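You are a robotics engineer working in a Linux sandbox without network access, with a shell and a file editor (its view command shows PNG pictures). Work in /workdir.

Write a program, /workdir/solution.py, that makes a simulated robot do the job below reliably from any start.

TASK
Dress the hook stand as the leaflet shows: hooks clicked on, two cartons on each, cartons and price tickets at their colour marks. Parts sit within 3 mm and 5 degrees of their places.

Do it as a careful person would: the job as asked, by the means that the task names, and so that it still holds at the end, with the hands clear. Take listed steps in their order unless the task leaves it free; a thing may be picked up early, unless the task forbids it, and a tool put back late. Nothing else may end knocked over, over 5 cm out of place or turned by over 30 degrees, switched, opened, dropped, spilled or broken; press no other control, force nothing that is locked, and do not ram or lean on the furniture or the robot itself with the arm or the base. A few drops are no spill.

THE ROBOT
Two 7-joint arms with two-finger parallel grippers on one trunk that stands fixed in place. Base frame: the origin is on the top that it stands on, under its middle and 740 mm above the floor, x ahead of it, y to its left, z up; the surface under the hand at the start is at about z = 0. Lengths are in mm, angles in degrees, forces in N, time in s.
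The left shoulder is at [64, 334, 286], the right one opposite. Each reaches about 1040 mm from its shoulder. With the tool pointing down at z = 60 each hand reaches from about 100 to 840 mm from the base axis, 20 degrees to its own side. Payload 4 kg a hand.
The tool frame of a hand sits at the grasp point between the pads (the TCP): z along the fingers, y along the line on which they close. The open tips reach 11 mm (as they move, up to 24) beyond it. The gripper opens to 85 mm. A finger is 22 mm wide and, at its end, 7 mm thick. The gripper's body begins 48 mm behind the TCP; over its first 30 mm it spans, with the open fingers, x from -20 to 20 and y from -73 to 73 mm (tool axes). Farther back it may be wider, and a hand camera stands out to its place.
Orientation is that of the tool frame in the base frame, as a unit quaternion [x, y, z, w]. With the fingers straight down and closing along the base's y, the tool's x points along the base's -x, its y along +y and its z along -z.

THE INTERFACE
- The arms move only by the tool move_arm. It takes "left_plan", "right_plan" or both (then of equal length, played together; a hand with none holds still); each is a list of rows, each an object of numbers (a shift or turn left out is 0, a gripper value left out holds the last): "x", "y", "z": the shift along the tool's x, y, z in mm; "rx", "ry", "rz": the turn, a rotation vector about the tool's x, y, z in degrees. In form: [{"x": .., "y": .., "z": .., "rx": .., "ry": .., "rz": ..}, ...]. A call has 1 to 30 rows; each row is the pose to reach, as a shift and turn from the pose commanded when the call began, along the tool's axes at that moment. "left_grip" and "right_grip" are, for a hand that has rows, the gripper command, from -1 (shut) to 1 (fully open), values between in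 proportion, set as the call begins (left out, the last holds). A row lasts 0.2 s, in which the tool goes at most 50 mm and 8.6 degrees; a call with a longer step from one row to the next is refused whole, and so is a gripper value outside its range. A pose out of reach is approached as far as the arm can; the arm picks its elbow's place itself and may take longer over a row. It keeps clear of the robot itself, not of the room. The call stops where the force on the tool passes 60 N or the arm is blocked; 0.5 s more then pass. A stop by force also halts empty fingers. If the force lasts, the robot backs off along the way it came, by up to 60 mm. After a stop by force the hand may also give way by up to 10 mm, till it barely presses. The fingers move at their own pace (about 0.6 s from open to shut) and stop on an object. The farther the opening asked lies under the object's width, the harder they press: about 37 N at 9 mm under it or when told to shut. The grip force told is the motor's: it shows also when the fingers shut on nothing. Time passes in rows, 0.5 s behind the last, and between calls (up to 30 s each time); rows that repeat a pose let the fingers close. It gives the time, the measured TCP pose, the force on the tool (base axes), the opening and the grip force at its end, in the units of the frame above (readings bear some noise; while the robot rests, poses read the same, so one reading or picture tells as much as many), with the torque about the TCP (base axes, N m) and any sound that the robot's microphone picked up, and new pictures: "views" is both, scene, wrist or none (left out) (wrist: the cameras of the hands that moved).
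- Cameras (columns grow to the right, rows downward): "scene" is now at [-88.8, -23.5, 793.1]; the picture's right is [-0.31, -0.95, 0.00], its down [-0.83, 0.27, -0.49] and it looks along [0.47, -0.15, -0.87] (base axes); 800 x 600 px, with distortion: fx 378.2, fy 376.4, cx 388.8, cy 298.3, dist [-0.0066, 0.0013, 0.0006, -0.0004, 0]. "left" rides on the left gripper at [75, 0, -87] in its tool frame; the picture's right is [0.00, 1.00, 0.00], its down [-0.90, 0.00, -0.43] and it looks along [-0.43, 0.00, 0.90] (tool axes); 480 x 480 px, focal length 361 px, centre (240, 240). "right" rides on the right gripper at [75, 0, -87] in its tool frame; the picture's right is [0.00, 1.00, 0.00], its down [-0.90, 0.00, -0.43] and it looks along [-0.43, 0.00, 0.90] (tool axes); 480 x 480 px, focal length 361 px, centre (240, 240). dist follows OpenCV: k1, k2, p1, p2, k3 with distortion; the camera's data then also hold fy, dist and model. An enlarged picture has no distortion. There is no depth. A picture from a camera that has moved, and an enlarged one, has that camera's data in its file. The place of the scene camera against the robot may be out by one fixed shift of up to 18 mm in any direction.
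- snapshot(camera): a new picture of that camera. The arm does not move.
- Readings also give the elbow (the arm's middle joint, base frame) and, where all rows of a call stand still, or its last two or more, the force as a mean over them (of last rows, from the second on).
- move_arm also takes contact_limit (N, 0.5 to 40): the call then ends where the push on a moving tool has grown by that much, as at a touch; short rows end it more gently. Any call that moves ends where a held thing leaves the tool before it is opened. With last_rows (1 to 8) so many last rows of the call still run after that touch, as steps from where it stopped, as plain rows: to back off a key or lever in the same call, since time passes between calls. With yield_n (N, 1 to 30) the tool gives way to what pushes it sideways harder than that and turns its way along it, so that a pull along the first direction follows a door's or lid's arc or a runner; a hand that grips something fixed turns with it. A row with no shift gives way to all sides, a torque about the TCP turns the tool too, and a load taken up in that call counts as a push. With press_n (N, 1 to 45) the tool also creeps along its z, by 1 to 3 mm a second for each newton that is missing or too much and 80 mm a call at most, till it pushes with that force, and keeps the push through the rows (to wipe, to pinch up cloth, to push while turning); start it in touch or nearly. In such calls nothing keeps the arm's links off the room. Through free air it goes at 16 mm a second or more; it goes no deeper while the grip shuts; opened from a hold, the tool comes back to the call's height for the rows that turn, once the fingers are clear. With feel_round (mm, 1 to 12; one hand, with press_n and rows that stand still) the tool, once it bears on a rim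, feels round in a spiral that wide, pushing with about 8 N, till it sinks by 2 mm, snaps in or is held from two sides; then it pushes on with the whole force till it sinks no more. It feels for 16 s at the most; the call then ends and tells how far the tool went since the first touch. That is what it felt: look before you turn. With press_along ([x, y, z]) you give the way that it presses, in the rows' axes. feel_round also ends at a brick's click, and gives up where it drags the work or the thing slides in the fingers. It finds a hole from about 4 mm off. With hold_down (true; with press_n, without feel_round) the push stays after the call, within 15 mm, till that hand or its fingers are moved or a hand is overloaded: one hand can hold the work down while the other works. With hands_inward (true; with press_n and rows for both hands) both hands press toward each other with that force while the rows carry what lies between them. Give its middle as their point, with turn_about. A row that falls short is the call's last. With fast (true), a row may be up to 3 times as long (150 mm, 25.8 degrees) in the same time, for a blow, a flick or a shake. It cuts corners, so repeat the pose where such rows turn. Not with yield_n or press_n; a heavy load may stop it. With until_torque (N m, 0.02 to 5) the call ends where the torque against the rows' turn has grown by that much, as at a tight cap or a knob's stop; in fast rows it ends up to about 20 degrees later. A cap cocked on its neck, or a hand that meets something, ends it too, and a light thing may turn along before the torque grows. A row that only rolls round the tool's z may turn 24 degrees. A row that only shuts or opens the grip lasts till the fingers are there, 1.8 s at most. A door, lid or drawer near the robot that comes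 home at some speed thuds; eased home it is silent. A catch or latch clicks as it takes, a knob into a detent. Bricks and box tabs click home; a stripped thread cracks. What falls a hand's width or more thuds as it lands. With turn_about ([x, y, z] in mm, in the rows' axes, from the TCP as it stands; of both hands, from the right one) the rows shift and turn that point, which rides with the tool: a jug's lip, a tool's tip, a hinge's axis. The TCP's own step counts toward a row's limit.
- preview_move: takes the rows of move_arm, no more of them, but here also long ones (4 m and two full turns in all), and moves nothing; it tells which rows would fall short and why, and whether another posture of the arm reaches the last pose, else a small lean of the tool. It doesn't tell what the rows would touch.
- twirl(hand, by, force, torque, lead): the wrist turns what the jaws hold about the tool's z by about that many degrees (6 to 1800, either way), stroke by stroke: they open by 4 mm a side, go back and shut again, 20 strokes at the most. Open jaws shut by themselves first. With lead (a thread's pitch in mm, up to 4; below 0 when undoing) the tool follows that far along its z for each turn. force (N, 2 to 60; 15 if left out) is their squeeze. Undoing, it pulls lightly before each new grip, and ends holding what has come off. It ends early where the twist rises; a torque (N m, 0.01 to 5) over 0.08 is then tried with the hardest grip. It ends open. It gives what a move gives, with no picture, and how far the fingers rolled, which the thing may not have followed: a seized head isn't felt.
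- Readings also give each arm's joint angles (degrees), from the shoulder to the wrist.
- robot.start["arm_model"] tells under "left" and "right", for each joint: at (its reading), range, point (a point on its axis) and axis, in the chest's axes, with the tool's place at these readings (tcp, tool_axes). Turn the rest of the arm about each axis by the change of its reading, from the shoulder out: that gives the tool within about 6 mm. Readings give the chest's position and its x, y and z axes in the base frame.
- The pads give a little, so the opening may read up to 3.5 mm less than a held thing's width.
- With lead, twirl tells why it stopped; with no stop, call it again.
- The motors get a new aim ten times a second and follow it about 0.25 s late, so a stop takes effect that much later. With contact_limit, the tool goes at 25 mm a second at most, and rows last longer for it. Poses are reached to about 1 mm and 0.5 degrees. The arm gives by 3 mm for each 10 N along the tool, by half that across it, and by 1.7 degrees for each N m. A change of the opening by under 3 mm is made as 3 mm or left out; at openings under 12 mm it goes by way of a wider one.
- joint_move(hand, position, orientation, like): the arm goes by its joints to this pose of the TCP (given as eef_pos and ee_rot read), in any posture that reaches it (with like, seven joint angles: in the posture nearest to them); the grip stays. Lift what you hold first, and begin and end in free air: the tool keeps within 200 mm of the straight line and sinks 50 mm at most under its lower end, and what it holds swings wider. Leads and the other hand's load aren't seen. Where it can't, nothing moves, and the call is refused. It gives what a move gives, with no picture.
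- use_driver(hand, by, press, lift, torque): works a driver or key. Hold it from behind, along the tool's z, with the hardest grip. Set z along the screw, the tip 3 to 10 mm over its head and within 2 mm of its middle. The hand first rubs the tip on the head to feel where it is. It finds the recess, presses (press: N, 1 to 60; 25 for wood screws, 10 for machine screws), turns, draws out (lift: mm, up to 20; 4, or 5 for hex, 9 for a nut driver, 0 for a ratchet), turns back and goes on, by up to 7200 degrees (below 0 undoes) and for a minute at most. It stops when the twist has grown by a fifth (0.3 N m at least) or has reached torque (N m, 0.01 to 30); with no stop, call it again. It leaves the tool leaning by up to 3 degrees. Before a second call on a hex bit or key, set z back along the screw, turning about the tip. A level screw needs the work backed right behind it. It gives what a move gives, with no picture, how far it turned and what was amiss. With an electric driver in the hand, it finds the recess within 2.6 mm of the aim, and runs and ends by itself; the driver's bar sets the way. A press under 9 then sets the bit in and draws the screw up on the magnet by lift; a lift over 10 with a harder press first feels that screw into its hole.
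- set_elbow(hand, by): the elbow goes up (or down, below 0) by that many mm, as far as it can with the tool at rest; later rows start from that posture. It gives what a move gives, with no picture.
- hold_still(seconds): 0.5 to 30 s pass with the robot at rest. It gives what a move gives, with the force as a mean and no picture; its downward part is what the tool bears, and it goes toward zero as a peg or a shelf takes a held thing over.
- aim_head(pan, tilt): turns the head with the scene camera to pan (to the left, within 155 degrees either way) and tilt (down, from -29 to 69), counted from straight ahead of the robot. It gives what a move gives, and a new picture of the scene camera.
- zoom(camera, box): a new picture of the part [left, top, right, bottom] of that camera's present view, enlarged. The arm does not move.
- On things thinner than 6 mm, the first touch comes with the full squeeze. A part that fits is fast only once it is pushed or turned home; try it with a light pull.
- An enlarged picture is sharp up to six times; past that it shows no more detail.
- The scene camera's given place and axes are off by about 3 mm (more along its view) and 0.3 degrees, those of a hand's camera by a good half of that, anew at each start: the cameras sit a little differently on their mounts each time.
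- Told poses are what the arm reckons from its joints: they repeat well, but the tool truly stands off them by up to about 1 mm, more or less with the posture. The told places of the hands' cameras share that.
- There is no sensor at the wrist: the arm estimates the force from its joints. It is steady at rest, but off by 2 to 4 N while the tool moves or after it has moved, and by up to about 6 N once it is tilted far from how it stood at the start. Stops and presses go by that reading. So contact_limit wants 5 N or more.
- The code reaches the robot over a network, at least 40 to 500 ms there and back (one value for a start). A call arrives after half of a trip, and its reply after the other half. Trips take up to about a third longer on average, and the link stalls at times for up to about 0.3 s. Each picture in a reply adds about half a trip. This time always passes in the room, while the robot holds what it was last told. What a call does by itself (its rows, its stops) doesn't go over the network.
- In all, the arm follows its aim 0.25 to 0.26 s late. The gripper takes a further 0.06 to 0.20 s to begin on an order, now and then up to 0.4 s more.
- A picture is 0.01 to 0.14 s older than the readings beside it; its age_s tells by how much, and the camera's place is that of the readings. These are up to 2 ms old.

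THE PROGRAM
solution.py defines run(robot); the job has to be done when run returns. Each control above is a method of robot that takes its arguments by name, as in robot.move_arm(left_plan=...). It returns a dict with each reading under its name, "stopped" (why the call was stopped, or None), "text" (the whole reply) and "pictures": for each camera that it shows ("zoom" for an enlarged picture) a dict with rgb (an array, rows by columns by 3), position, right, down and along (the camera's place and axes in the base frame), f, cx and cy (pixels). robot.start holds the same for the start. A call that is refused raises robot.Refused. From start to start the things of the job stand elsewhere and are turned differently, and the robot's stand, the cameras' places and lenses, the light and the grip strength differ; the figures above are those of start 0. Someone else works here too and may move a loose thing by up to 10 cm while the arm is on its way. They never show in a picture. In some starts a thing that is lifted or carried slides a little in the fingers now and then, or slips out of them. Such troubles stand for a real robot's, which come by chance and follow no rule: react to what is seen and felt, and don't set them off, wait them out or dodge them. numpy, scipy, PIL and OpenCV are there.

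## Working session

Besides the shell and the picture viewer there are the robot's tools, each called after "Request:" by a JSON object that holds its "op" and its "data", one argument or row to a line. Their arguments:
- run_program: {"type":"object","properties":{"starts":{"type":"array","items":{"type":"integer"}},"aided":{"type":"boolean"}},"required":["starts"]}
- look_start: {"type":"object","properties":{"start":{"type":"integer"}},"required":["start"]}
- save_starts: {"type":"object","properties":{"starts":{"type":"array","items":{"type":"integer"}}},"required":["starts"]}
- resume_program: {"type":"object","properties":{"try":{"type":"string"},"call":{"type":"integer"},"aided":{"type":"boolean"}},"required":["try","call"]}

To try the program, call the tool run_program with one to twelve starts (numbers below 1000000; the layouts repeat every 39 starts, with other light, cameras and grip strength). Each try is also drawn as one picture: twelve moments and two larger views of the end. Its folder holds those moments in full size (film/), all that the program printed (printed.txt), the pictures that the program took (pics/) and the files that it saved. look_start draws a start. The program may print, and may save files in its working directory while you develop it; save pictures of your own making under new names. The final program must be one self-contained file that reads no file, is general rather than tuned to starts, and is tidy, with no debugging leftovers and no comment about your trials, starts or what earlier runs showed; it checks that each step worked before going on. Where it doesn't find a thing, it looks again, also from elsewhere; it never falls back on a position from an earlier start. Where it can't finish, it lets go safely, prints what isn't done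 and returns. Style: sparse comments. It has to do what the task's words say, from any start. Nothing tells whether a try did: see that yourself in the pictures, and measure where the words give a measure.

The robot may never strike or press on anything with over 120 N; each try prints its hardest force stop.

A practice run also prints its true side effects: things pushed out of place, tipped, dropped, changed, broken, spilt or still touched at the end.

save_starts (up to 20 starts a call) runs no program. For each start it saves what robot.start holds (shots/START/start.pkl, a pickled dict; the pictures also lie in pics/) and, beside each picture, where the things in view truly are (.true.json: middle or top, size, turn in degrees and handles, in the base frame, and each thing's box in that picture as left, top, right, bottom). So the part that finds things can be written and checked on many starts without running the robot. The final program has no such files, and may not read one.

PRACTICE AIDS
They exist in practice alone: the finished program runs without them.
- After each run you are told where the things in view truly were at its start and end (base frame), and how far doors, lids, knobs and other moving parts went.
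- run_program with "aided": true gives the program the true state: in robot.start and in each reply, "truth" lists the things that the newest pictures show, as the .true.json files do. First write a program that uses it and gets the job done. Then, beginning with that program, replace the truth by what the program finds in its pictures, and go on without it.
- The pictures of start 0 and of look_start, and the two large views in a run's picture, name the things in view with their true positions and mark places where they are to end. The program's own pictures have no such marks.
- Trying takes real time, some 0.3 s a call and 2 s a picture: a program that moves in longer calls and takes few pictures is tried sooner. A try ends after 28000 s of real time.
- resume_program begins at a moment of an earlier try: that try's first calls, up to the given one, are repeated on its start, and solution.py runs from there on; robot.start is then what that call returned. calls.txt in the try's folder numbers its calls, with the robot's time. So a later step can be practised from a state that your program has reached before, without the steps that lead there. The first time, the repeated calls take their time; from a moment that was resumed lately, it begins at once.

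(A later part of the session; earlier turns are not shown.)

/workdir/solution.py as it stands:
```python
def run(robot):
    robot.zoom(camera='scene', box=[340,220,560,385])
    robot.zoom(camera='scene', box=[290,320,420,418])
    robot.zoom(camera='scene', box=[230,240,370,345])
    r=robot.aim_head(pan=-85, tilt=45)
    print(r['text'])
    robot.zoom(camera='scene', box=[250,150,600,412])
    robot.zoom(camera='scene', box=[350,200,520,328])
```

```bash
cd /workdir; cat > /tmp/s.py <<'E'
import json,pickle,numpy as np
import matplotlib
E
python3 /tmp/s.py; cat > /tmp/s.py <<'E'
import json,pickle,numpy as np
for s in range(26):
    th={}
    for c in ['scene','left','right']:
        for t in json.load(open(f'shots/{s}/pics/000_{c}.true.json'))['things']:
            th[(t['name'],tuple(t['centre']))]=t
    d=pickle.load(open(f'shots/{s}/start.pkl','rb'))
    print(s,'L',d['left_eef_pos'],'R',d['right_eef_pos'],d['head pan, tilt'], 'Lj',np.round(d['left_joint angles']).astype(int),'Rj',np.round(d['right_joint angles']).astype(int))
    f=lambda k:' '.join('%s(%d,%d,%d)'%(t['name'][0],t['centre'][0],t['centre'][1],t['yaw']) for t in th.values() if k in t['name'])
    print('   S',f('stand'),' H',f('loop'),' T',f('ticket'))
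    print('   C',f('carton'))
E
python3 /tmp/s.py
```

```text
0 L [457.7, -44.1, 368.9] R [210.4, -781.2, 265.1] [-18.2, 60.5] Lj [ 46  34   7  48  -4  98 139] Rj [ -58   25   20   83   -9   73 -100]
   S   H l(413,-535,90) l(245,-539,75) l(188,-618,97) l(365,-65,97)  T p(165,-24,69) f(232,-50,69) b(132,-11,69) h(199,-37,69)
   C p(433,-698,-33) p(294,147,-141) f(437,-3,138) f(390,-616,-67) b(355,-726,159) b(355,81,-159) h(313,249,47) h(284,-619,81)
1 L [458.0, -40.9, 368.8] R [350.9, -532.3, 354.0] [-23.4, 61.3] Lj [ 37  34 -14  48   8  98 133] Rj [ -16    6   22   92   -2   83 -142]
   S h(305,-300,90)  H l(413,-572,104) l(248,-550,103) l(252,-617,98) l(328,-70,86)  T p(157,-9,67) f(223,-37,67) b(124,5,67) h(190,-23,67)
   C p(443,-644,20) p(185,126,160) f(415,-7,24) b(418,-785,-171) b(360,67,-19) h(310,186,-90) h(240,-755,90)
2 L [542.5, -34.4, 295.6] R [383.8, -496.7, 316.3] [-20.6, 68.8] Lj [ 38  44   3  44  -2  93 144] Rj [  -1    8   31   97   -4   76 -147]
   S h(255,-250,90)  H l(384,-532,102) l(142,-595,88) l(256,-15,89)  T p(3,-121,86) f(75,-127,86) b(-33,-118,86) h(39,-124,86)
   C p(330,-603,-37) p(234,208,-98) f(348,49,144) f(244,-648,8) b(333,-772,-91) b(308,107,-13) h(312,297,173) h(274,-535,15)
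3 L [457.9, -41.0, 369.4] R [404.5, -497.7, 318.2] [-19.3, 59.9] Lj [ 48  33  13  49  -7  98 141] Rj [   8   12   43   94   -8   78 -144]
   S h(355,-300,90)  H l(466,-547,104) l(273,-548,73) l(372,-37,61)  T p(153,-140,77) f(223,-156,77) b(118,-131,77) h(188,-148,77)
   C p(429,-609,21) p(237,52,-66) f(481,64,-101) f(293,-656,-164) b(417,-731,11) b(299,73,110) h(457,181,-19) h(351,-578,91)
4 L [459.7, -23.3, 368.9] R [408.1, -632.2, 274.3] [-29.7, 68.8] Lj [ 44  32   6  52  -3  96 140] Rj [ -35   22   10   85   -4   73 -135]
   S   H l(334,-531,73) l(94,-519,81) l(37,-602,114) l(274,1,93)  T p(-6,-115,71) f(62,-138,71) b(-40,-103,71) h(28,-126,71)
   C p(319,-648,146) p(197,223,122) f(307,90,104) f(200,-774,-134) b(308,-788,139) b(141,15,19) h(274,267,40) h(212,-575,-148)
5 L [457.0, -50.0, 362.3] R [365.3, -509.9, 337.2] [-27.6, 68.2] Lj [ 34  36 -24  48  14  98 128] Rj [  -3    6   32   95   -3   80 -145]
   S h(305,-300,90)  H l(407,-540,79) l(329,-35,115)  T p(103,-150,110) f(171,-125,110) b(69,-162,110) h(137,-137,110)
   C p(386,-636,-117) p(272,233,-46) f(416,53,-39) f(377,-711,58) b(285,-879,-42) b(264,69,-40) h(400,194,67) h(207,-707,68)
6 L [456.9, -52.8, 368.9] R [457.2, -575.8, 307.0] [-19.9, 61.7] Lj [ 45  35   3  46  -2  99 137] Rj [  -9   24   35   80  -14   81 -136]
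   S h(355,-250,90)  H l(455,-516,79) l(316,-498,91) l(488,-7,90)  T p(139,-13,100) f(210,-1,100) b(103,-19,100) h(174,-7,100)
   C p(449,-650,71) p(412,239,111) f(392,23,101) f(336,-720,-75) b(446,-820,-168) b(400,105,110) h(502,157,33) h(284,-567,-92)
7 L [541.9, -34.6, 291.1] R [439.1, -618.2, 297.7] [-31.6, 60.9] Lj [ 34  44  -9  44   6  92 140] Rj [ -20   24   27   79  -11   79 -133]
   S h(355,-250,90)  H l(479,-532,87) l(316,-475,90) l(230,-537,85) l(349,-1,97)  T p(126,-2,125) f(186,39,125) b(97,-23,125) h(156,18,125)
   C p(420,-636,163) p(239,128,-178) f(468,0,-77) b(286,-787,23) b(430,140,-122) h(496,92,61) h(319,-647,93)
8 L [451.8, -85.8, 320.7] R [459.5, -595.6, 292.0] [-21.0, 60.0] Lj [ 42  38 -10  50   6  92 130] Rj [ -15   26   30   79  -13   79 -135]
   S   H l(473,-505,80) l(247,-510,108) l(259,-572,91) l(362,21,74)  T p(160,14,92) f(232,17,92) b(124,13,92) h(196,16,92)
   C p(473,-616,-144) p(481,203,9) f(456,3,62) f(321,-729,-175) b(354,-640,5) b(471,109,43) h(392,186,-59) h(354,-588,-1)
9 L [459.0, -28.5, 365.2] R [375.9, -501.5, 336.9] [-21.2, 60.3] Lj [ 45  32   7  52  -4  96 141] Rj [  -1    7   32   94   -4   80 -147]
   S h(355,-250,90)  H l(488,-498,99) l(263,-495,118) l(395,25,104)  T p(131,-10,64) f(196,-41,64) b(98,6,64) h(163,-25,64)
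   C p(435,-631,145) p(272,130,-62) f(464,113,54) f(308,-694,57) b(417,-758,55) b(363,123,-94) h(455,217,57) h(332,-625,157)
10 L [457.5, -44.2, 368.9] R [429.0, -636.9, 263.4] [-36.0, 61.0] Lj [ 37  35 -14  48   8  98 132] Rj [ -33   25   11   82   -5   73 -136]
   S   H l(306,-570,76) l(63,-567,85) l(312,-46,88)  T p(-10,-140,110) f(57,-115,110) b(-44,-152,110) h(23,-127,110)
   C p(312,-734,-3) p(78,104,3) f(201,31,138) f(115,-735,-57) b(270,-667,80) b(302,52,-91) h(326,129,99) h(220,-747,-32)
11 L [453.9, -70.3, 368.6] R [364.5, -521.4, 367.7] [-19.1, 65.0] Lj [ 47  37   4  43  -2 100 136] Rj [  -6    6   30   89   -3   85 -144]
   S h(255,-200,90)  H l(381,-458,91) l(234,-470,78) l(68,-447,122) l(291,53,79)  T p(112,112,79) f(183,98,79) b(77,119,79) h(148,105,79)
   C p(346,-531,48) p(149,214,77) f(384,90,7) f(360,-643,-155) b(271,-591,-112) b(298,182,127) h(224,320,25)
12 L [460.0, -5.6, 369.1] R [387.1, -493.6, 366.7] [-30.9, 66.2] Lj [ 39  30  -1  55   1  95 140] Rj [   2    7   33   89   -4   85 -148]
   S h(205,-300,90)  H l(308,-568,86) l(81,-626,94) l(286,-48,81)  T p(124,-42,96) f(196,-34,96) b(89,-46,96) h(160,-38,96)
   C p(339,-496,33) p(237,156,-25) f(314,45,-113) f(110,-755,58) b(254,-677,-70) b(245,23,93) h(376,111,121) h(69,-557,-113)
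13 L [452.7, -79.7, 352.7] R [378.5, -390.0, 312.4] [-19.4, 67.3] Lj [ 49  37   7  45  -4  98 136] Rj [107 -44  67 104  40  95 138]
   S   H l(463,-529,95) l(246,-480,82) l(254,-577,123) l(480,-20,90)  T p(240,35,101) f(311,50,101) b(205,28,101) h(275,42,101)
   C p(487,-595,-26) p(446,281,-161) f(460,72,55) f(420,-697,86) b(480,-688,16) b(241,160,58) h(461,189,113) h(375,-626,103)
14 L [452.7, -81.4, 368.9] R [391.4, -475.7, 292.1] [-23.2, 60.8] Lj [ 47  38   2  40  -1 101 134] Rj [   6    9   35  101   -6   72 -149]
   S h(355,-250,90)  H l(487,-542,106) l(369,-505,79) l(239,-529,108) l(432,9,64)  T p(164,13,90) f(236,14,90) b(128,13,90) h(200,14,90)
   C p(378,-560,166) p(259,142,17) f(425,110,30) b(314,21,86) h(457,272,-122) h(401,-638,-130)
15 L [454.7, -69.0, 369.2] R [365.1, -459.8, 355.0] [-21.3, 62.7] Lj [ 47  37   4  43  -2 100 136] Rj [  -2    2   22   95   -1   82 -155]
   S h(255,-250,90)  H l(381,-551,95) l(103,-612,104) l(344,44,92)  T p(154,48,98) f(226,58,98) b(119,43,98) h(190,53,98)
   C p(348,-651,-69) p(120,139,94) f(425,52,-96) b(293,151,-75) h(321,316,-47) h(269,-621,-94)
16 L [456.0, -57.8, 369.0] R [432.0, -441.8, 292.0] [-16.0, 64.8] Lj [ 47  35   7  46  -4  99 138] Rj [  20   15   48   97  -11   74 -150]
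   S   H l(369,-435,90) l(258,-461,91) l(86,-482,126) l(347,99,125)  T p(118,83,110) f(186,108,110) b(85,71,110) h(152,96,110)
   C p(384,-493,-166) p(116,232,-80) f(294,225,55) f(342,-629,31) b(410,-558,-91) b(255,120,87) h(386,264,-41) h(245,-532,-19)
17 L [460.0, -4.6, 368.8] R [172.5, -661.3, 320.3] [-22.3, 65.5] Lj [ 34  30 -12  55   6  95 136] Rj [ -42    6   33   98   -3   76 -104]
   S   H l(315,-570,82) l(184,-508,71) l(202,-633,63) l(347,40,61)  T p(106,-111,97) f(178,-102,97) b(70,-115,97) h(142,-106,97)
   C p(429,-623,-24) p(198,162,-100) f(446,43,139) f(210,-754,-74) b(319,-763,129) b(270,217,152) h(343,313,-139) h(431,-562,25)
18 L [542.9, 9.1, 284.8] R [439.0, -448.1, 366.2] [-13.8, 61.5] Lj [ 27  40 -16  54  10  87 140] Rj [  28   16   62   84  -14   88 -147]
   S h(355,-200,90)  H l(407,-503,86) l(388,-433,98) l(269,-485,97) l(419,49,88)  T p(170,83,109) f(238,107,109) b(136,71,109) h(204,95,109)
   C p(484,-582,-112) p(254,230,-174) f(474,222,-101) b(421,-698,-109) b(311,52,30) h(318,293,-26) h(310,-600,58)
19 L [62.4, 676.6, 351.1] R [450.9, 89.7, 310.5] [19.0, 65.2] Lj [-83   5   8  94  -1  82 -89] Rj [ 47  38   0  52   0  90 133]
   S   H l(293,-111,88) l(138,-58,59) l(125,-164,62) l(279,460,73)  T p(77,507,67) f(143,478,67) b(43,521,67) h(110,493,67)
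   C p(357,-197,-171) p(180,671,-94) f(378,564,79) f(255,-307,-64) b(365,-280,83) b(244,598,37) h(275,686,-134) h(262,-212,-141)
20 L [541.7, -45.1, 286.0] R [402.1, -589.9, 358.8] [-35.3, 60.2] Lj [ 34  45 -10  43   7  92 139] Rj [ -18   17   28   79   -8   87 -135]
   S   H l(359,-528,95) l(218,-559,62) l(76,-608,112) l(252,-46,120)  T p(16,-118,69) f(83,-145,69) b(-17,-105,69) h(50,-131,69)
   C p(339,-657,28) p(294,109,-175) f(350,44,101) f(163,-779,152) b(364,-783,55) b(165,43,112) h(381,165,-86)
21 L [459.3, -24.9, 369.5] R [362.7, -511.4, 353.8] [-23.4, 61.9] Lj [ 36  32 -13  51   7  97 134] Rj [  -4    6   31   93   -3   83 -145]
   S h(255,-250,90)  H l(377,-495,106) l(102,-612,98) l(324,-6,88)  T p(133,20,100) f(204,33,100) b(98,13,100) h(169,26,100)
   C p(384,-610,-68) p(214,208,79) f(349,130,-77) b(338,-737,-70) b(257,134,-110) h(385,206,72) h(285,-544,-1)
22 L [458.7, -28.3, 369.1] R [434.8, -524.0, 334.7] [-15.4, 61.1] Lj [ 41  32  -1  51   1  97 138] Rj [   0   17   38   84  -10   82 -142]
   S   H l(480,-506,91) l(249,-523,77) l(292,-638,87) l(415,53,78)  T p(127,10,67) f(193,-18,67) b(94,25,67) h(160,-4,67)
   C p(500,-626,-40) p(290,289,138) f(470,123,151) f(353,-763,0) b(482,-750,10) b(272,72,-16) h(366,160,66) h(383,-555,168)
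23 L [458.9, -24.8, 369.2] R [407.8, -512.7, 312.4] [-22.1, 61.1] Lj [ 36  32 -13  51   7  97 134] Rj [  -1   13   34   93   -7   77 -144]
   S h(355,-250,90)  H l(475,-489,109) l(239,-504,84) l(237,-594,122) l(344,-15,104)  T p(132,-9,55) f(191,-50,55) b(102,11,55) h(162,-30,55)
   C p(423,-656,88) p(295,210,54) f(445,34,129) b(478,-766,-40) b(201,113,103) h(443,220,-119) h(379,-556,81)
24 L [459.8, -3.3, 369.5] R [411.2, -630.4, 308.0] [-34.6, 57.4] Lj [ 34  30 -12  55   6  95 136] Rj [ -30   22   16   80   -6   79 -134]
   S h(52,-687,99)  H l(490,-545,87) l(338,-503,62) l(249,-577,97) l(363,-14,105)  T p(142,-38,79) f(213,-52,79) b(107,-31,79) h(178,-45,79)
   C p(483,-637,68) p(308,161,126) f(499,-17,-36) f(253,-748,14) b(378,-687,152) b(379,69,70) h(424,164,-115)
25 L [458.9, -26.9, 369.2] R [355.3, -517.1, 347.8] [-21.8, 59.8] Lj [ 48  32  13  52  -7  97 143] Rj [  -8    5   27   94   -2   81 -144]
   S   H l(456,-500,97) l(306,-509,86) l(294,-622,108) l(378,-25,96)  T p(120,-74,102) f(190,-58,102) b(85,-81,102) h(155,-66,102)
   C p(463,-596,-77) p(244,260,164) f(461,51,-176) f(331,-802,120) b(472,-697,99) b(313,149,-86) h(507,239,1) h(379,-651,107)Traceback (most recent call last):
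  File "/tmp/s.py", line 2, in <module>
    import matplotlib
ModuleNotFoundError: No module named 'matplotlib'
```

View /workdir/shots/19/pics/000_scene.png

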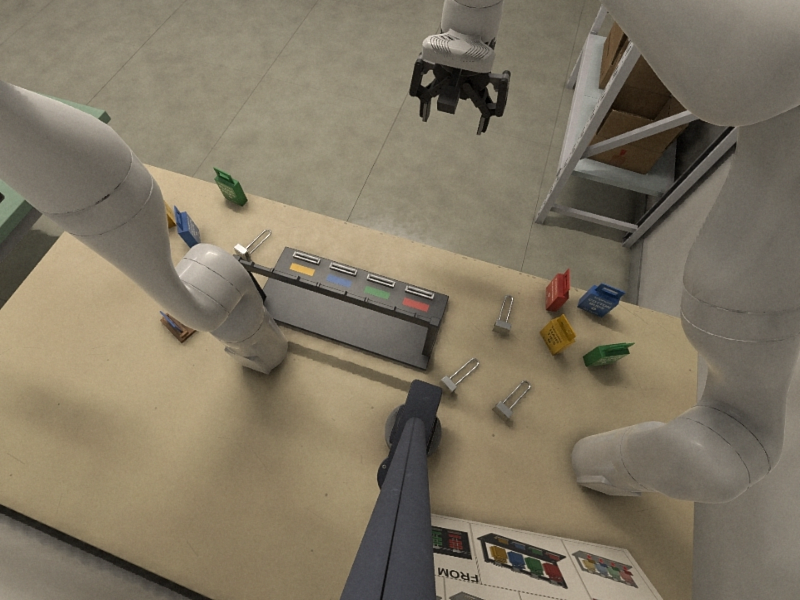

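```bash
cd /workdir; python3 - <<'E'
import cv2,numpy as np
ims=[cv2.resize(cv2.imread(f'shots/{s}/pics/000_scene.png'),(400,300),interpolation=cv2.INTER_AREA) for s in [2,4,5,7,10,11,12,13,16,17,18,20]]
cv2.imwrite('/tmp/m.png',np.vstack([np.hstack(ims[i:i+4]) for i in range(0,12,4)]))
E
grep -l leaflet shots/*/pics/*.true.json | head; grep -ho '"name": "hook stand leaflet[^}]*' shots/*/pics/*.true.json
```

```text
shots/24/pics/000_left.true.json
shots/24/pics/000_right.true.json
shots/24/pics/000_scene.true.json
"name": "hook stand leaflet", "centre": [52.0, -687.0, 133.0], "size": [420.0, 193.0, 265.0], "yaw": 99.0, "tilt": 0, "foot_top_z": [0.0, 265.0]
"name": "hook stand leaflet", "centre": [52.0, -687.0, 133.0], "size": [420.0, 193.0, 265.0], "yaw": 99.0, "tilt": 0, "foot_top_z": [0.0, 265.0]
"name": "hook stand leaflet", "centre": [52.0, -687.0, 133.0], "size": [420.0, 193.0, 265.0], "yaw": 99.0, "tilt": 0, "foot_top_z": [0.0, 265.0], "box": [486, 203, 658, 373]
```

View /tmp/m.png

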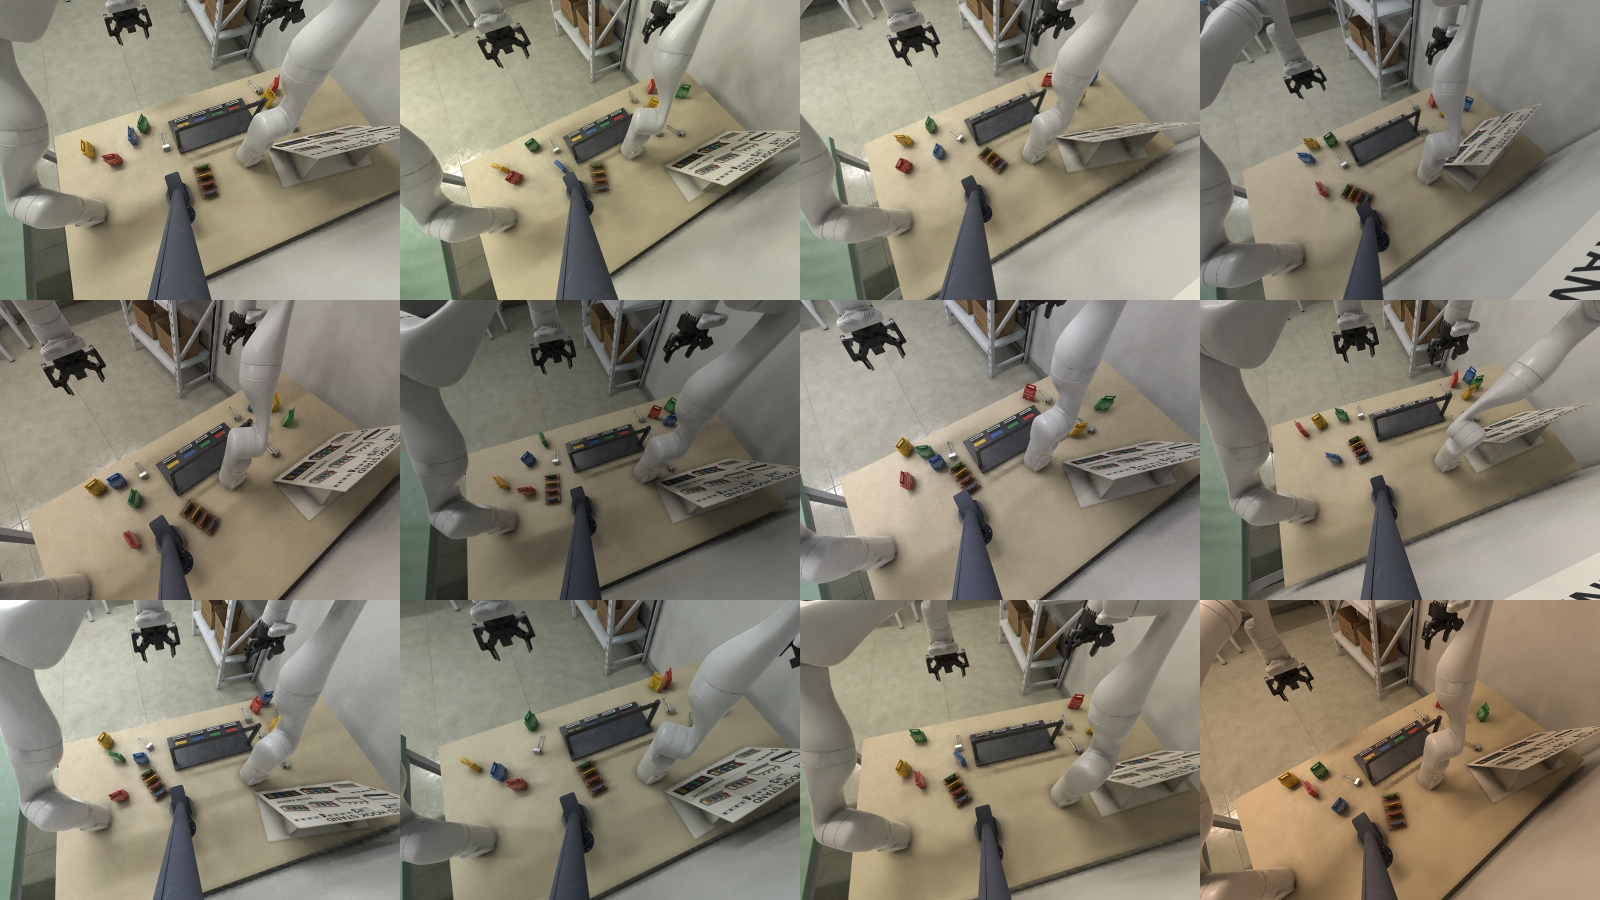

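```bash
mkdir -p /workdir/dev; cd /workdir; cat > dev/base.py <<'E'
import math
import numpy as np
import cv2
from scipy.spatial.transform import Rotation as Rot

DOWN = np.diag([-1.0, 1.0, -1.0])

def rz(d): return Rot.from_euler('z', d, degrees=True).as_matrix()
def ry(d): return Rot.from_euler('y', d, degrees=True).as_matrix()
def rx(d): return Rot.from_euler('x', d, degrees=True).as_matrix()
def V(*a): return np.array(a, float)

class Bot:
    def __init__(s, robot):
        s.r = robot
        s.last = robot.start
        s.cmd = {h: s.pose(h) for h in ('left', 'right')}
    def pose(s, h):
        return np.array(s.last[h + '_eef_pos'], float), Rot.from_quat(s.last[h + '_ee_rot']).as_matrix()
    def rows(s, h, way, step=45, turn=8):
        p0, R0 = s.cmd[h]
        out = []
        p, R = p0, R0
        for q, Q in way:
            q = p if q is None else np.array(q, float)
            Q = R if Q is None else Q
            rv = Rot.from_matrix(R.T @ Q).as_rotvec()
            n = max(1, math.ceil(np.linalg.norm(q - p) / step), math.ceil(np.degrees(np.linalg.norm(rv)) / turn))
            for i in range(1, n + 1):
                out.append((p + (q - p) * i / n, R @ Rot.from_rotvec(rv * i / n).as_matrix()))
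            p, R = q, Q
        return out
    def go(s, h, *way, grip=None, step=45, turn=8, show=True, **kw):
        ps = s.rows(h, way, step, turn)
        while ps:
            ch, ps = ps[:30], ps[30:]
            p0, R0 = s.cmd[h]
            plan = []
            for p, R in ch:
                d = R0.T @ (p - p0); v = Rot.from_matrix(R0.T @ R).as_rotvec(degrees=True)
                plan.append(dict(zip(('x','y','z','rx','ry','rz'), map(float, [*d, *v]))))
            a = {h + '_plan': plan}
            if grip is not None: a[h + '_grip'] = grip
            s.last = s.r.move_arm(**a, **kw)
            s.cmd[h] = ch[-1]
            if s.last['stopped']:
                s.cmd[h] = s.pose(h)
                break
        if show: s.show(h)
        return s.last
    def show(s, h):
        L = s.last
        p, R = s.pose(h)
        print(h, 't', L['clock'], L[h+'_eef_pos'], 'err', np.round(p - s.cmd[h][0], 1), np.round(Rot.from_matrix(R @ s.cmd[h][1].T).as_rotvec(degrees=True), 1), 'F', L[h+'_force'], 'gap', L[h+'_finger_gap'], 'J', np.round(L[h+'_joint angles']).astype(int), 'stop', L['stopped'], [l for l in L['text'].split('\n') if not l.startswith(('left_','right_','chest','head','clock'))])
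    def jm(s, h, p, R, like=None):
        a = dict(hand=h, position=[float(x) for x in p], orientation=[float(x) for x in Rot.from_matrix(R).as_quat()])
        if like is not None: a['like'] = [float(x) for x in like]
        s.last = s.r.joint_move(**a)
        s.cmd[h] = (np.array(p, float), R)
        s.show(h)
E
cat dev/base.py > solution.py; cat >> solution.py <<'E'
def run(robot):
    b=Bot(robot)
    b.go('right',(V(210,-700,400),None))
    R=rz(13)@ry(25)@rz(180)@DOWN
    b.jm('right',V(200,-630,330),R)
    robot.snapshot(camera='right')
    for box in ([60,60,420,420],[60,100,250,290],[230,100,420,290],[60,200,250,390],[230,200,420,390]):
        robot.zoom(camera='right',box=box)
E
```

```text
(no output)
```

Request:
{"op": "run_program", "data": {
  "starts": [0]
}}

```text
start 0: the program ran to its end; ended at 11 s after 8 calls; force stops 0; side effects: none; picture: runs/005_start0/film.png
truly, at the start (base frame, mm): plaster carton middle [433.0, -698.0, 49.0], turned -33.0 degrees; plaster carton middle [294.0, 147.0, 49.0], turned -141.0 degrees; plaster ticket middle [165.0, -24.0, 27.0], turned 69.0 degrees; floss carton middle [437.0, -3.0, 49.0], turned 138.0 degrees; floss carton middle [390.0, -616.0, 49.0], turned -67.0 degrees; floss ticket middle [232.0, -50.0, 27.0], turned 69.0 degrees; bud carton middle [355.0, -726.0, 49.0], turned 159.0 degrees; bud carton middle [355.0, 81.0, 49.0], turned -159.0 degrees; bud ticket middle [132.0, -11.0, 27.0], turned 69.0 degrees; hair tie carton middle [313.0, 249.0, 49.0], turned 47.0 degrees; hair tie carton middle [284.0, -619.0, 49.0], turned 81.0 degrees; hair tie ticket middle [199.0, -37.0, 27.0], turned 69.0 degrees; loop hook middle [413.0, -535.0, 11.0], turned 90.0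 degrees; loop hook middle [245.0, -539.0, 11.0], turned 75.0 degrees; loop hook middle [188.0, -618.0, 11.0], turned 97.0 degrees; loop hook middle [365.0, -65.0, 11.0], turned 97.0 degrees
truly, at the end (base frame, mm): plaster carton middle [433.0, -698.0, 49.0], turned -33.0 degrees; plaster carton middle [294.0, 147.0, 49.0], turned -141.0 degrees; plaster ticket middle [165.0, -24.0, 27.0], turned 69.0 degrees; floss carton middle [437.0, -3.0, 49.0], turned 138.0 degrees; floss carton middle [390.0, -616.0, 49.0], turned -67.0 degrees; floss ticket middle [232.0, -50.0, 27.0], turned 69.0 degrees; bud carton middle [355.0, -726.0, 49.0], turned 159.0 degrees; bud carton middle [355.0, 81.0, 49.0], turned -159.0 degrees; bud ticket middle [132.0, -11.0, 27.0], turned 69.0 degrees; hair tie carton middle [313.0, 249.0, 49.0], turned 47.0 degrees; hair tie carton middle [284.0, -619.0, 49.0], turned 81.0 degrees; hair tie ticket middle [199.0, -37.0, 27.0], turned 69.0 degrees; loop hook middle [413.0, -535.0, 11.0], turned 90.0 degrees; loop hook middle [245.0, -539.0, 11.0], turned 75.0 degrees; loop hook middle [188.0, -618.0, 11.0], turned 97.0 degrees; loop hook middle [365.0, -65.0, 11.0], turned 97.0 degrees
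right t 1.5 [209.4, -699.3, 400.1] err [-0.6  0.7  0.1] [-0.1  0.   0. ] F [0.1, 0.4, -0.2] gap 85.2 J [ -52   12   22   77   -4   92 -107] stop None ["right joints allow a turn about the tool's z of: [70.0, -290.0]"]
right t 10.3 [200.0, -630.3, 330.3] err [ 0.  -0.3  0.3] [ 0.1  0.  -0.2] F [-0.4, 0.4, 1.2] gap 85.2 J [-58  12 -15  95  23  89  52] stop None []
```

```bash
cd /workdir; ls runs/005_start0/pics
```

```text
000_left.json
000_left.png
000_right.json
000_right.png
000_scene.json
000_scene.png
004_right.json
004_right.png
005_zoom.json
005_zoom.png
006_zoom.json
006_zoom.png
007_zoom.json
007_zoom.png
008_zoom.json
008_zoom.png
009_zoom.json
009_zoom.png
```

View /workdir/runs/005_start0/pics/003_right.png

```text
The path /workdir/runs/005_start0/pics/003_right.png does not exist. Please provide a valid path.
```

View /workdir/runs/005_start0/pics/004_right.png

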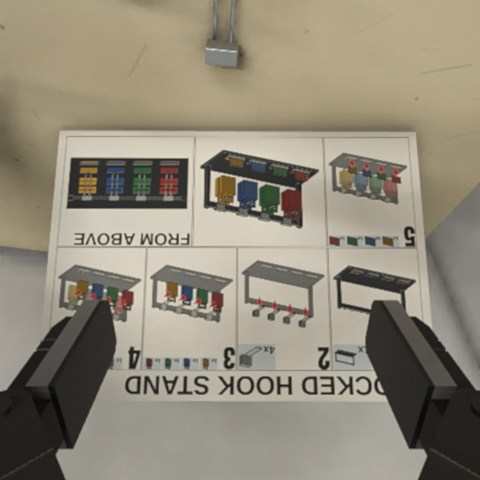

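View /workdir/runs/005_start0/pics/005_zoom.png

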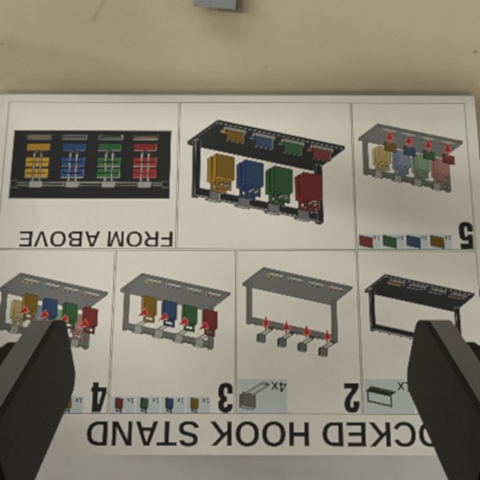

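```bash
cd /workdir; cat dev/base.py > solution.py; cat >> solution.py <<'E'
def run(robot):
    b=Bot(robot)
    b.go('right',(V(210,-700,400),None))
    R=rz(13)@ry(25)@rz(180)@DOWN
    b.jm('right',V(200,-630,330),R)
    robot.zoom(camera='right',box=[60,125,195,260])
    robot.zoom(camera='right',box=[190,125,330,265])
    robot.zoom(camera='right',box=[315,135,425,245])
    R=rz(13)@ry(45)@rz(180)@DOWN
    b.go('right',(V(170,-637,330),R),views='wrist')
    for i in range(4):
        x=30+i*102
        robot.zoom(camera='right',box=[x-10,110,x+130,250])
E
```

```text
(no output)
```

Request:
{"op": "run_program", "data": {
  "starts": [0]
}}

```text
start 0: the program ran to its end; ended at 12 s after 10 calls; force stops 0; side effects: none; picture: runs/006_start0/film.png
truly, at the start (base frame, mm): plaster carton middle [433.0, -698.0, 49.0], turned -33.0 degrees; plaster carton middle [294.0, 147.0, 49.0], turned -141.0 degrees; plaster ticket middle [165.0, -24.0, 27.0], turned 69.0 degrees; floss carton middle [437.0, -3.0, 49.0], turned 138.0 degrees; floss carton middle [390.0, -616.0, 49.0], turned -67.0 degrees; floss ticket middle [232.0, -50.0, 27.0], turned 69.0 degrees; bud carton middle [355.0, -726.0, 49.0], turned 159.0 degrees; bud carton middle [355.0, 81.0, 49.0], turned -159.0 degrees; bud ticket middle [132.0, -11.0, 27.0], turned 69.0 degrees; hair tie carton middle [313.0, 249.0, 49.0], turned 47.0 degrees; hair tie carton middle [284.0, -619.0, 49.0], turned 81.0 degrees; hair tie ticket middle [199.0, -37.0, 27.0], turned 69.0 degrees; loop hook middle [413.0, -535.0, 11.0], turned 90.0 degrees; loop hook middle [245.0, -539.0, 11.0], turned 75.0 degrees; loop hook middle [188.0, -618.0, 11.0], turned 97.0 degrees; loop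 hook middle [365.0, -65.0, 11.0], turned 97.0 degrees
truly, at the end (base frame, mm): plaster carton middle [433.0, -698.0, 49.0], turned -33.0 degrees; plaster carton middle [294.0, 147.0, 49.0], turned -141.0 degrees; plaster ticket middle [165.0, -24.0, 27.0], turned 69.0 degrees; floss carton middle [437.0, -3.0, 49.0], turned 138.0 degrees; floss carton middle [390.0, -616.0, 49.0], turned -67.0 degrees; floss ticket middle [232.0, -50.0, 27.0], turned 69.0 degrees; bud carton middle [355.0, -726.0, 49.0], turned 159.0 degrees; bud carton middle [355.0, 81.0, 49.0], turned -159.0 degrees; bud ticket middle [132.0, -11.0, 27.0], turned 69.0 degrees; hair tie carton middle [313.0, 249.0, 49.0], turned 47.0 degrees; hair tie carton middle [284.0, -619.0, 49.0], turned 81.0 degrees; hair tie ticket middle [199.0, -37.0, 27.0], turned 69.0 degrees; loop hook middle [413.0, -535.0, 11.0], turned 90.0 degrees; loop hook middle [245.0, -539.0, 11.0], turned 75.0 degrees; loop hook middle [188.0, -618.0, 11.0], turned 97.0 degrees; loop hook middle [365.0, -65.0, 11.0], turned 97.0 degrees
right t 1.4 [209.6, -699.6, 400.1] err [-0.4  0.4  0.1] [-0.2  0.   0. ] F [0.2, 0.2, -0.1] gap 85.2 J [ -52   12   22   77   -4   92 -107] stop None ["right joints allow a turn about the tool's z of: [70.0, -290.0]"]
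right t 10.1 [200.3, -630.1, 330.1] err [ 0.3 -0.1  0.1] [-0.1  0.2 -0.2] F [0.0, 0.6, 1.1] gap 85.2 J [-60  12 -18  95  24  89  51] stop None []
right t 11.7 [169.9, -637.1, 330.3] err [-0.1 -0.1  0.3] [ 0.1 -0.2 -0.2] F [2.3, 1.8, -0.1] gap 85.2 J [-52  19 -17  97  37  98  41] stop None ["right joints allow a turn about the tool's z of: [230.0, -150.0]"]
```

```bash
cd /workdir; cat > dev/mont.py <<'E'
import sys,cv2,numpy as np,glob
# usage: mont.py out cols size [rot] files...
out,cols,size=sys.argv[1],int(sys.argv[2]),int(sys.argv[3])
fs=sys.argv[4:]
rot=fs[0]=='rot'
if rot: fs=fs[1:]
ims=[]
for f in fs:
    im=cv2.imread(f)
    if rot: im=im[::-1,::-1]
    k=size/max(im.shape[:2])
    im=cv2.resize(im,None,fx=k,fy=k,interpolation=cv2.INTER_AREA if k<1 else cv2.INTER_CUBIC)
    c=np.zeros((size,size,3),np.uint8); c[:im.shape[0],:im.shape[1]]=im[:size,:size]
    cv2.putText(c,f.split('/')[-1][:-4],(3,12),0,0.45,(255,0,255),1)
    ims.append(c)
while len(ims)%cols: ims.append(np.zeros_like(ims[0]))
cv2.imwrite(out,np.vstack([np.hstack(ims[i:i+cols]) for i in range(0,len(ims),cols)]))
E
d=$(ls -d runs/*|tail -1); ls $d/pics/*.png; python3 dev/mont.py /tmp/m.png 4 480 rot $(ls $d/pics/*.png | grep -v 000_)
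```

```text
runs/006_start0/pics/000_left.png
runs/006_start0/pics/000_right.png
runs/006_start0/pics/000_scene.png
runs/006_start0/pics/004_zoom.png
runs/006_start0/pics/005_zoom.png
runs/006_start0/pics/006_zoom.png
runs/006_start0/pics/007_right.png
runs/006_start0/pics/008_zoom.png
runs/006_start0/pics/009_zoom.png
runs/006_start0/pics/010_zoom.png
runs/006_start0/pics/011_zoom.png
```

View /tmp/m.png

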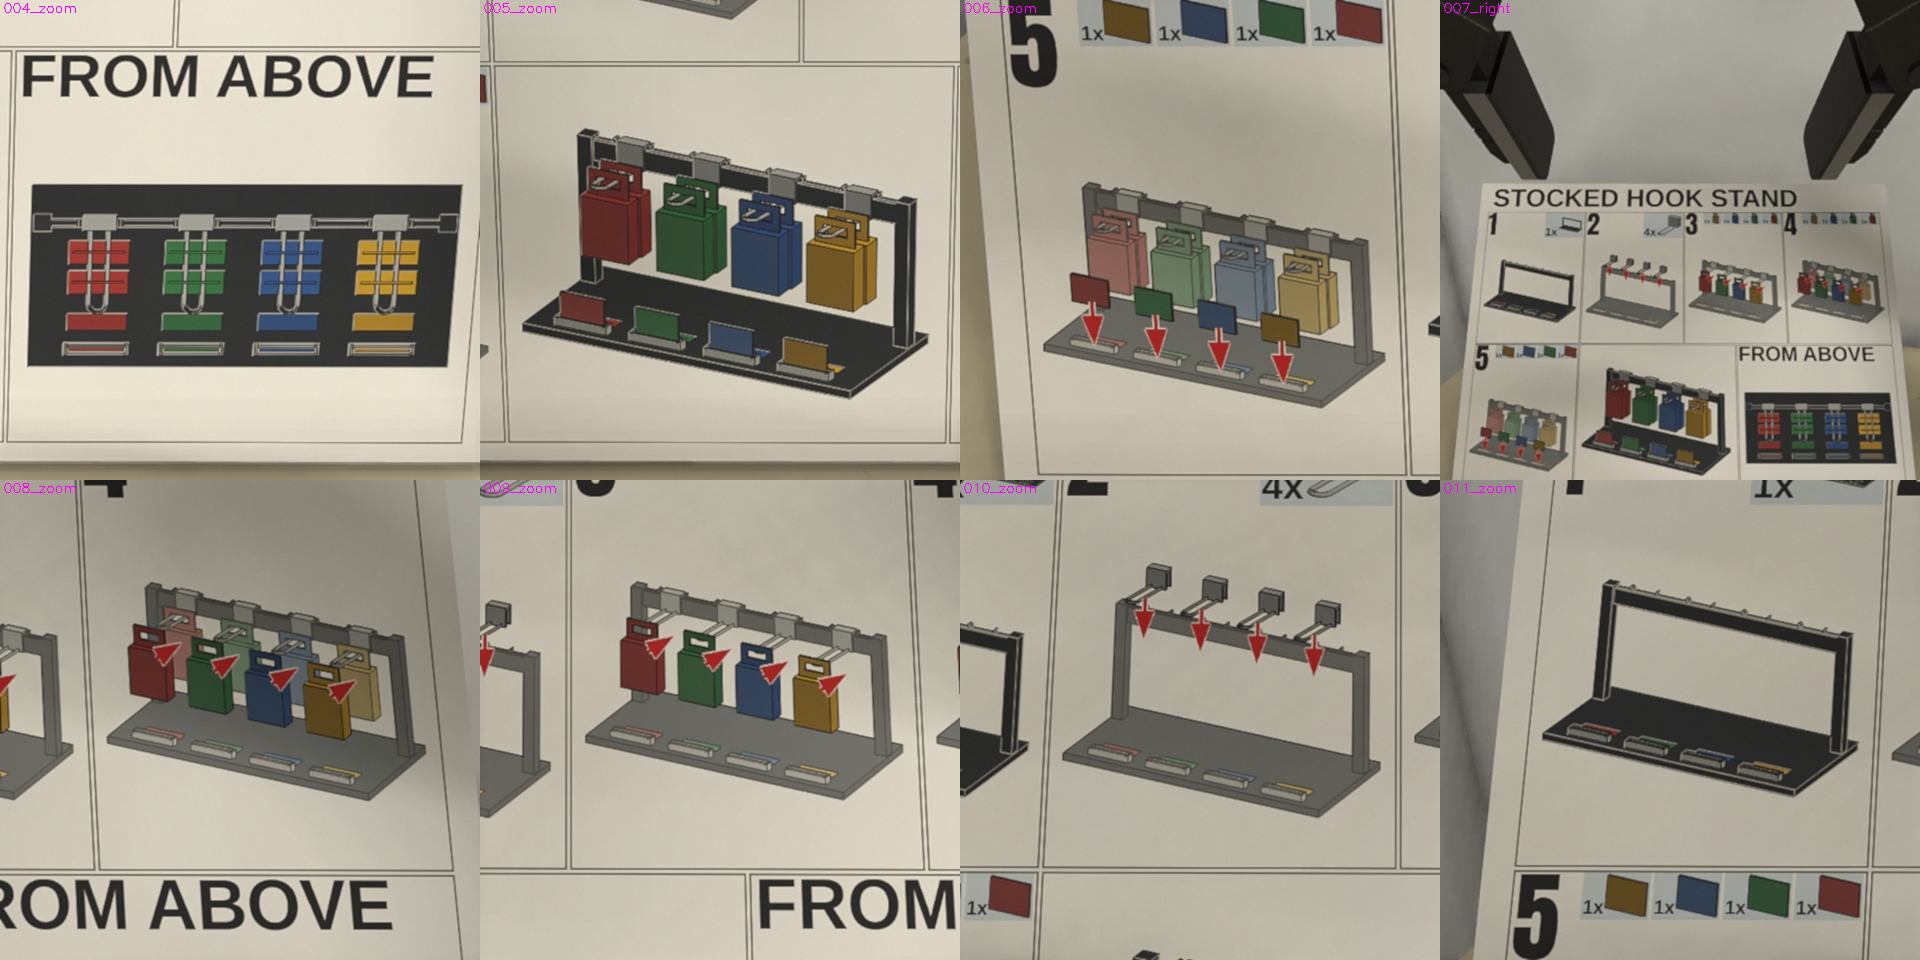

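```bash
cd /workdir; cat >> dev/base.py <<'E'

CAM = V(75, 0, -87)
CAM_R = np.array([[0, 1, 0], [-0.9023, 0, -0.4311], [-0.4311, 0, 0.9023]]).T

def view_pose(target, dist, yaw, pitch):
    """Tool pose whose camera looks at target; pitch 0 is straight down, picture-down is along yaw."""
    R = rz(yaw) @ ry(25.54 - pitch) @ DOWN
    c = np.array(target, float) - dist * (R @ CAM_R[:, 2])
    return c - R @ CAM, R

def zoom_at(robot, h, pic, P, half):
    d = np.array(P, float) - pic['position']
    u = pic['cx'] + pic['f'] * (d @ pic['right']) / (d @ pic['along'])
    v = pic['cy'] + pic['f'] * (d @ pic['down']) / (d @ pic['along'])
    r = half * pic['f'] / (d @ pic['along'])
    u, v = np.clip([u, v], r, 480 - r)
    return robot.zoom(camera=h, box=[int(u - r), int(v - r), int(u - r) + int(2 * r), int(v - r) + int(2 * r)])['pictures']['zoom']
E
cat dev/base.py > solution.py; cat >> solution.py <<'E'
def run(robot):
    b=Bot(robot)
    print([t for t in robot.start['truth'] if 'stand' in t['name']] if isinstance(robot.start['truth'],list) else robot.start['truth'])
    b.go('left',(V(400,300,400),None))
    b.go('right',(V(210,-700,400),None))
    R=rz(13)@ry(25)@rz(180)@DOWN
    b.jm('right',V(200,-630,330),R)
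    T=V(-5,-535,65)
    p,R=view_pose(T,300,193,45)
    pic=b.go('right',(p,R),views='wrist')['pictures']['right']
    zoom_at(robot,'right',pic,T,75)
    b.go('right',(V(350,-500,400),rz(180)@DOWN))
    for T,d,yaw,pitch in [(V(250,-300,170),330,180,0),(V(250,-300,170),300,180,45),(V(280,-300,90),350,180,65)]:
        p,R=view_pose(T,d,yaw,pitch)
        r=b.go('right',(p,R),views='wrist');pic=r['pictures']['right']
        print([t for t in r['truth'] if 'stand' in t['name']])
        zoom_at(robot,'right',pic,V(250,-340,170),50)
        zoom_at(robot,'right',pic,V(355,-340,15),55)
    b.go('right',(V(450,-450,400),rz(180)@DOWN))
    for T,d,yaw,pitch in [(V(413,-535,10),260,180,0),(V(413,-535,10),260,180,55),(V(413,-535,10),280,270,50),(V(413,-535,10),280,270,70)]:
        p,R=view_pose(T,d,yaw,pitch)
        r=b.go('right',(p,R),views='wrist');pic=r['pictures']['right']
        zoom_at(robot,'right',pic,T,55)
        zoom_at(robot,'right',pic,V(390,-616,50),65)
        if pitch==55: b.go('right',(V(450,-450,400),rz(180)@DOWN),(V(430,-450,400),rz(270)@DOWN))
E
```

```text
(no output)
```

Request:
{"op": "run_program", "data": {
  "starts": [0],
  "aided": true
}}

```text
start 0: the program ran to its end; ended at 38 s after 29 calls; force stops 0; side effects: none; picture: runs/007_start0/film.png
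truly, at the start (base frame, mm): plaster carton middle [433.0, -698.0, 49.0], turned -33.0 degrees; plaster carton middle [294.0, 147.0, 49.0], turned -141.0 degrees; plaster ticket middle [165.0, -24.0, 27.0], turned 69.0 degrees; floss carton middle [437.0, -3.0, 49.0], turned 138.0 degrees; floss carton middle [390.0, -616.0, 49.0], turned -67.0 degrees; floss ticket middle [232.0, -50.0, 27.0], turned 69.0 degrees; bud carton middle [355.0, -726.0, 49.0], turned 159.0 degrees; bud carton middle [355.0, 81.0, 49.0], turned -159.0 degrees; bud ticket middle [132.0, -11.0, 27.0], turned 69.0 degrees; hair tie carton middle [313.0, 249.0, 49.0], turned 47.0 degrees; hair tie carton middle [284.0, -619.0, 49.0], turned 81.0 degrees; hair tie ticket middle [199.0, -37.0, 27.0], turned 69.0 degrees; loop hook middle [413.0, -535.0, 11.0], turned 90.0 degrees; loop hook middle [245.0, -539.0, 11.0], turned 75.0 degrees; loop hook middle [188.0, -618.0, 11.0], turned 97.0 degrees; loop hook middle [365.0, -65.0, 11.0], turned 97.0 degrees
truly, at the end (base frame, mm): plaster carton middle [433.0, -698.0, 49.0], turned -33.0 degrees; plaster carton middle [294.0, 147.0, 49.0], turned -141.0 degrees; plaster ticket middle [165.0, -24.0, 27.0], turned 69.0 degrees; floss carton middle [437.0, -3.0, 49.0], turned 138.0 degrees; floss carton middle [390.0, -616.0, 49.0], turned -67.0 degrees; floss ticket middle [232.0, -50.0, 27.0], turned 69.0 degrees; bud carton middle [355.0, -726.0, 49.0], turned 159.0 degrees; bud carton middle [355.0, 81.0, 49.0], turned -159.0 degrees; bud ticket middle [132.0, -11.0, 27.0], turned 69.0 degrees; hair tie carton middle [313.0, 249.0, 49.0], turned 47.0 degrees; hair tie carton middle [284.0, -619.0, 49.0], turned 81.0 degrees; hair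 tie ticket middle [199.0, -37.0, 27.0], turned 69.0 degrees; loop hook middle [413.0, -535.0, 11.0], turned 90.0 degrees; loop hook middle [245.0, -539.0, 11.0], turned 75.0 degrees; loop hook middle [188.0, -618.0, 11.0], turned 97.0 degrees; loop hook middle [365.0, -65.0, 11.0], turned 97.0 degrees
290.0]"]
right t 13.2 [200.2, -629.9, 330.0] err [0.2 0.1 0. ] [ 0.1 -0.4 -0.2] F [0.5, 0.5, -0.6] gap 85.2 J [-58  11 -15  95  23  89  52] stop None []
right t 14.9 [104.4, -509.1, 219.9] err [-0.1  0.6 -0.2] [-0.   0.2 -0.2] F [0.0, 0.3, 0.3] gap 85.2 J [-61  -4 -13 132  18  63  51] stop None ["right joints allow a turn about the tool's z of: [230.0, -120.0]"]
right t 17.0 [350.2, -499.5, 400.4] err [0.2 0.5 0.4] [-0.   0.2  0.1] F [-1.3, 0.0, -0.8] gap 85.2 J [-48   4 -20  86   1  91  29] stop None ["right joints allow a turn about the tool's z of: [200.0, -150.0]"]
right t 18.8 [219.5, -299.1, 389.0] err [-0.3  0.9 -0.2] [-0.4 -0.3  0. ] F [0.6, -1.6, 0.7] gap 85.2 J [-52 -47  -8 119 -24  88  42] stop None ["right joints allow a turn about the tool's z of: [0.0, -280.0]"]
[]
right t 21.6 [362.4, -299.8, 324.9] err [-0.   0.2 -0.2] [-0.1  0.1  0.1] F [-1.6, -0.1, 2.5] gap 85.2 J [-38  26 -64  89  14  98 -27] stop None ["right joints allow a turn about the tool's z of: [170.0, -240.0]"]
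[]
right t 23.5 [483.7, -299.7, 217.6] err [-0.3  0.3 -0.8] [-0.   0.3 -0.1] F [-0.4, 0.7, 0.5] gap 85.2 J [-16  59 -50  57  24 116 -27] stop None ["right joints allow a turn about the tool's z of: [190.0, -200.0]"]
[]
right t 25.7 [449.3, -450.3, 400.3] err [-0.7 -0.3  0.3] [-0.1  0.   0. ] F [1.9, 1.8, 0.1] gap 85.2 J [-58  24 -66  73  22  96  -4] stop None ["right joints allow a turn about the tool's z of: [190.0, -200.0]"]
right t 27.6 [382.4, -534.5, 159.5] err [-0.4  0.5  0.3] [0.2 0.2 0.1] F [1.2, 0.4, 3.2] gap 85.2 J [-102   38  -80  130   56   29  -14] stop None ["right joints allow a turn about the tool's z of: [260.0, -210.0]"]
right t 29.9 [517.7, -534.7, 120.6] err [-0.2  0.3  0.3] [-0.2  0.1 -0.2] F [-0.9, 1.5, 0.1] gap 85.2 J [-36  66 -49  54  44 105  -4] stop None ["right joints allow a turn about the tool's z of: [220.0, -180.0]"]
right t 34.6 [429.3, -450.3, 399.5] err [-0.7 -0.3 -0.5] [ 0.1 -0.1  0.4] F [1.6, 1.1, 1.4] gap 85.2 J [-67  37 -97  77  38 105  70] stop None ["right joints allow a turn about the tool's z of: [280.0, -120.0]"]
right t 36.4 [413.1, -424.4, 142.2] err [0.1 0.4 0.3] [ 0.1  0.1 -0.1] F [-0.9, -0.4, 0.4] gap 85.2 J [-40  43 -69 118  64  77  28] stop None ["right joints allow a turn about the tool's z of: [340.0, -160.0]"]
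right t 37.9 [413.4, -386.7, 96.8] err [ 0.4 -0.3  0.6] [-0.1  0.3 -0.2] F [-0.1, -0.3, 0.4] gap 85.2 J [-10  54 -52 116  69  89   5] stop None ["right joints allow a turn about the tool's z of: [190.0, -180.0]"]
```

```bash
cd /workdir; d=$(ls -d runs/*|tail -1); ls $d/pics/*.png | xargs -n1 basename | tr '\n' ' '; python3 dev/mont.py /tmp/m.png 4 480 rot $(ls $d/pics/*.png | grep -v 000_ | head -12);  python3 dev/mont.py /tmp/m2.png 4 480 rot $(ls $d/pics/*.png | grep -v 000_ | tail -n +12)
```

```text
000_left.png 000_right.png 000_scene.png 005_right.png 006_zoom.png 008_right.png 010_zoom.png 011_zoom.png 012_right.png 013_zoom.png 014_zoom.png 015_right.png 016_zoom.png 017_zoom.png 020_right.png 021_zoom.png 022_zoom.png 023_right.png 024_zoom.png 025_zoom.png 028_right.png 029_zoom.png 030_zoom.png 031_right.png 032_zoom.png 033_zoom.png 
```

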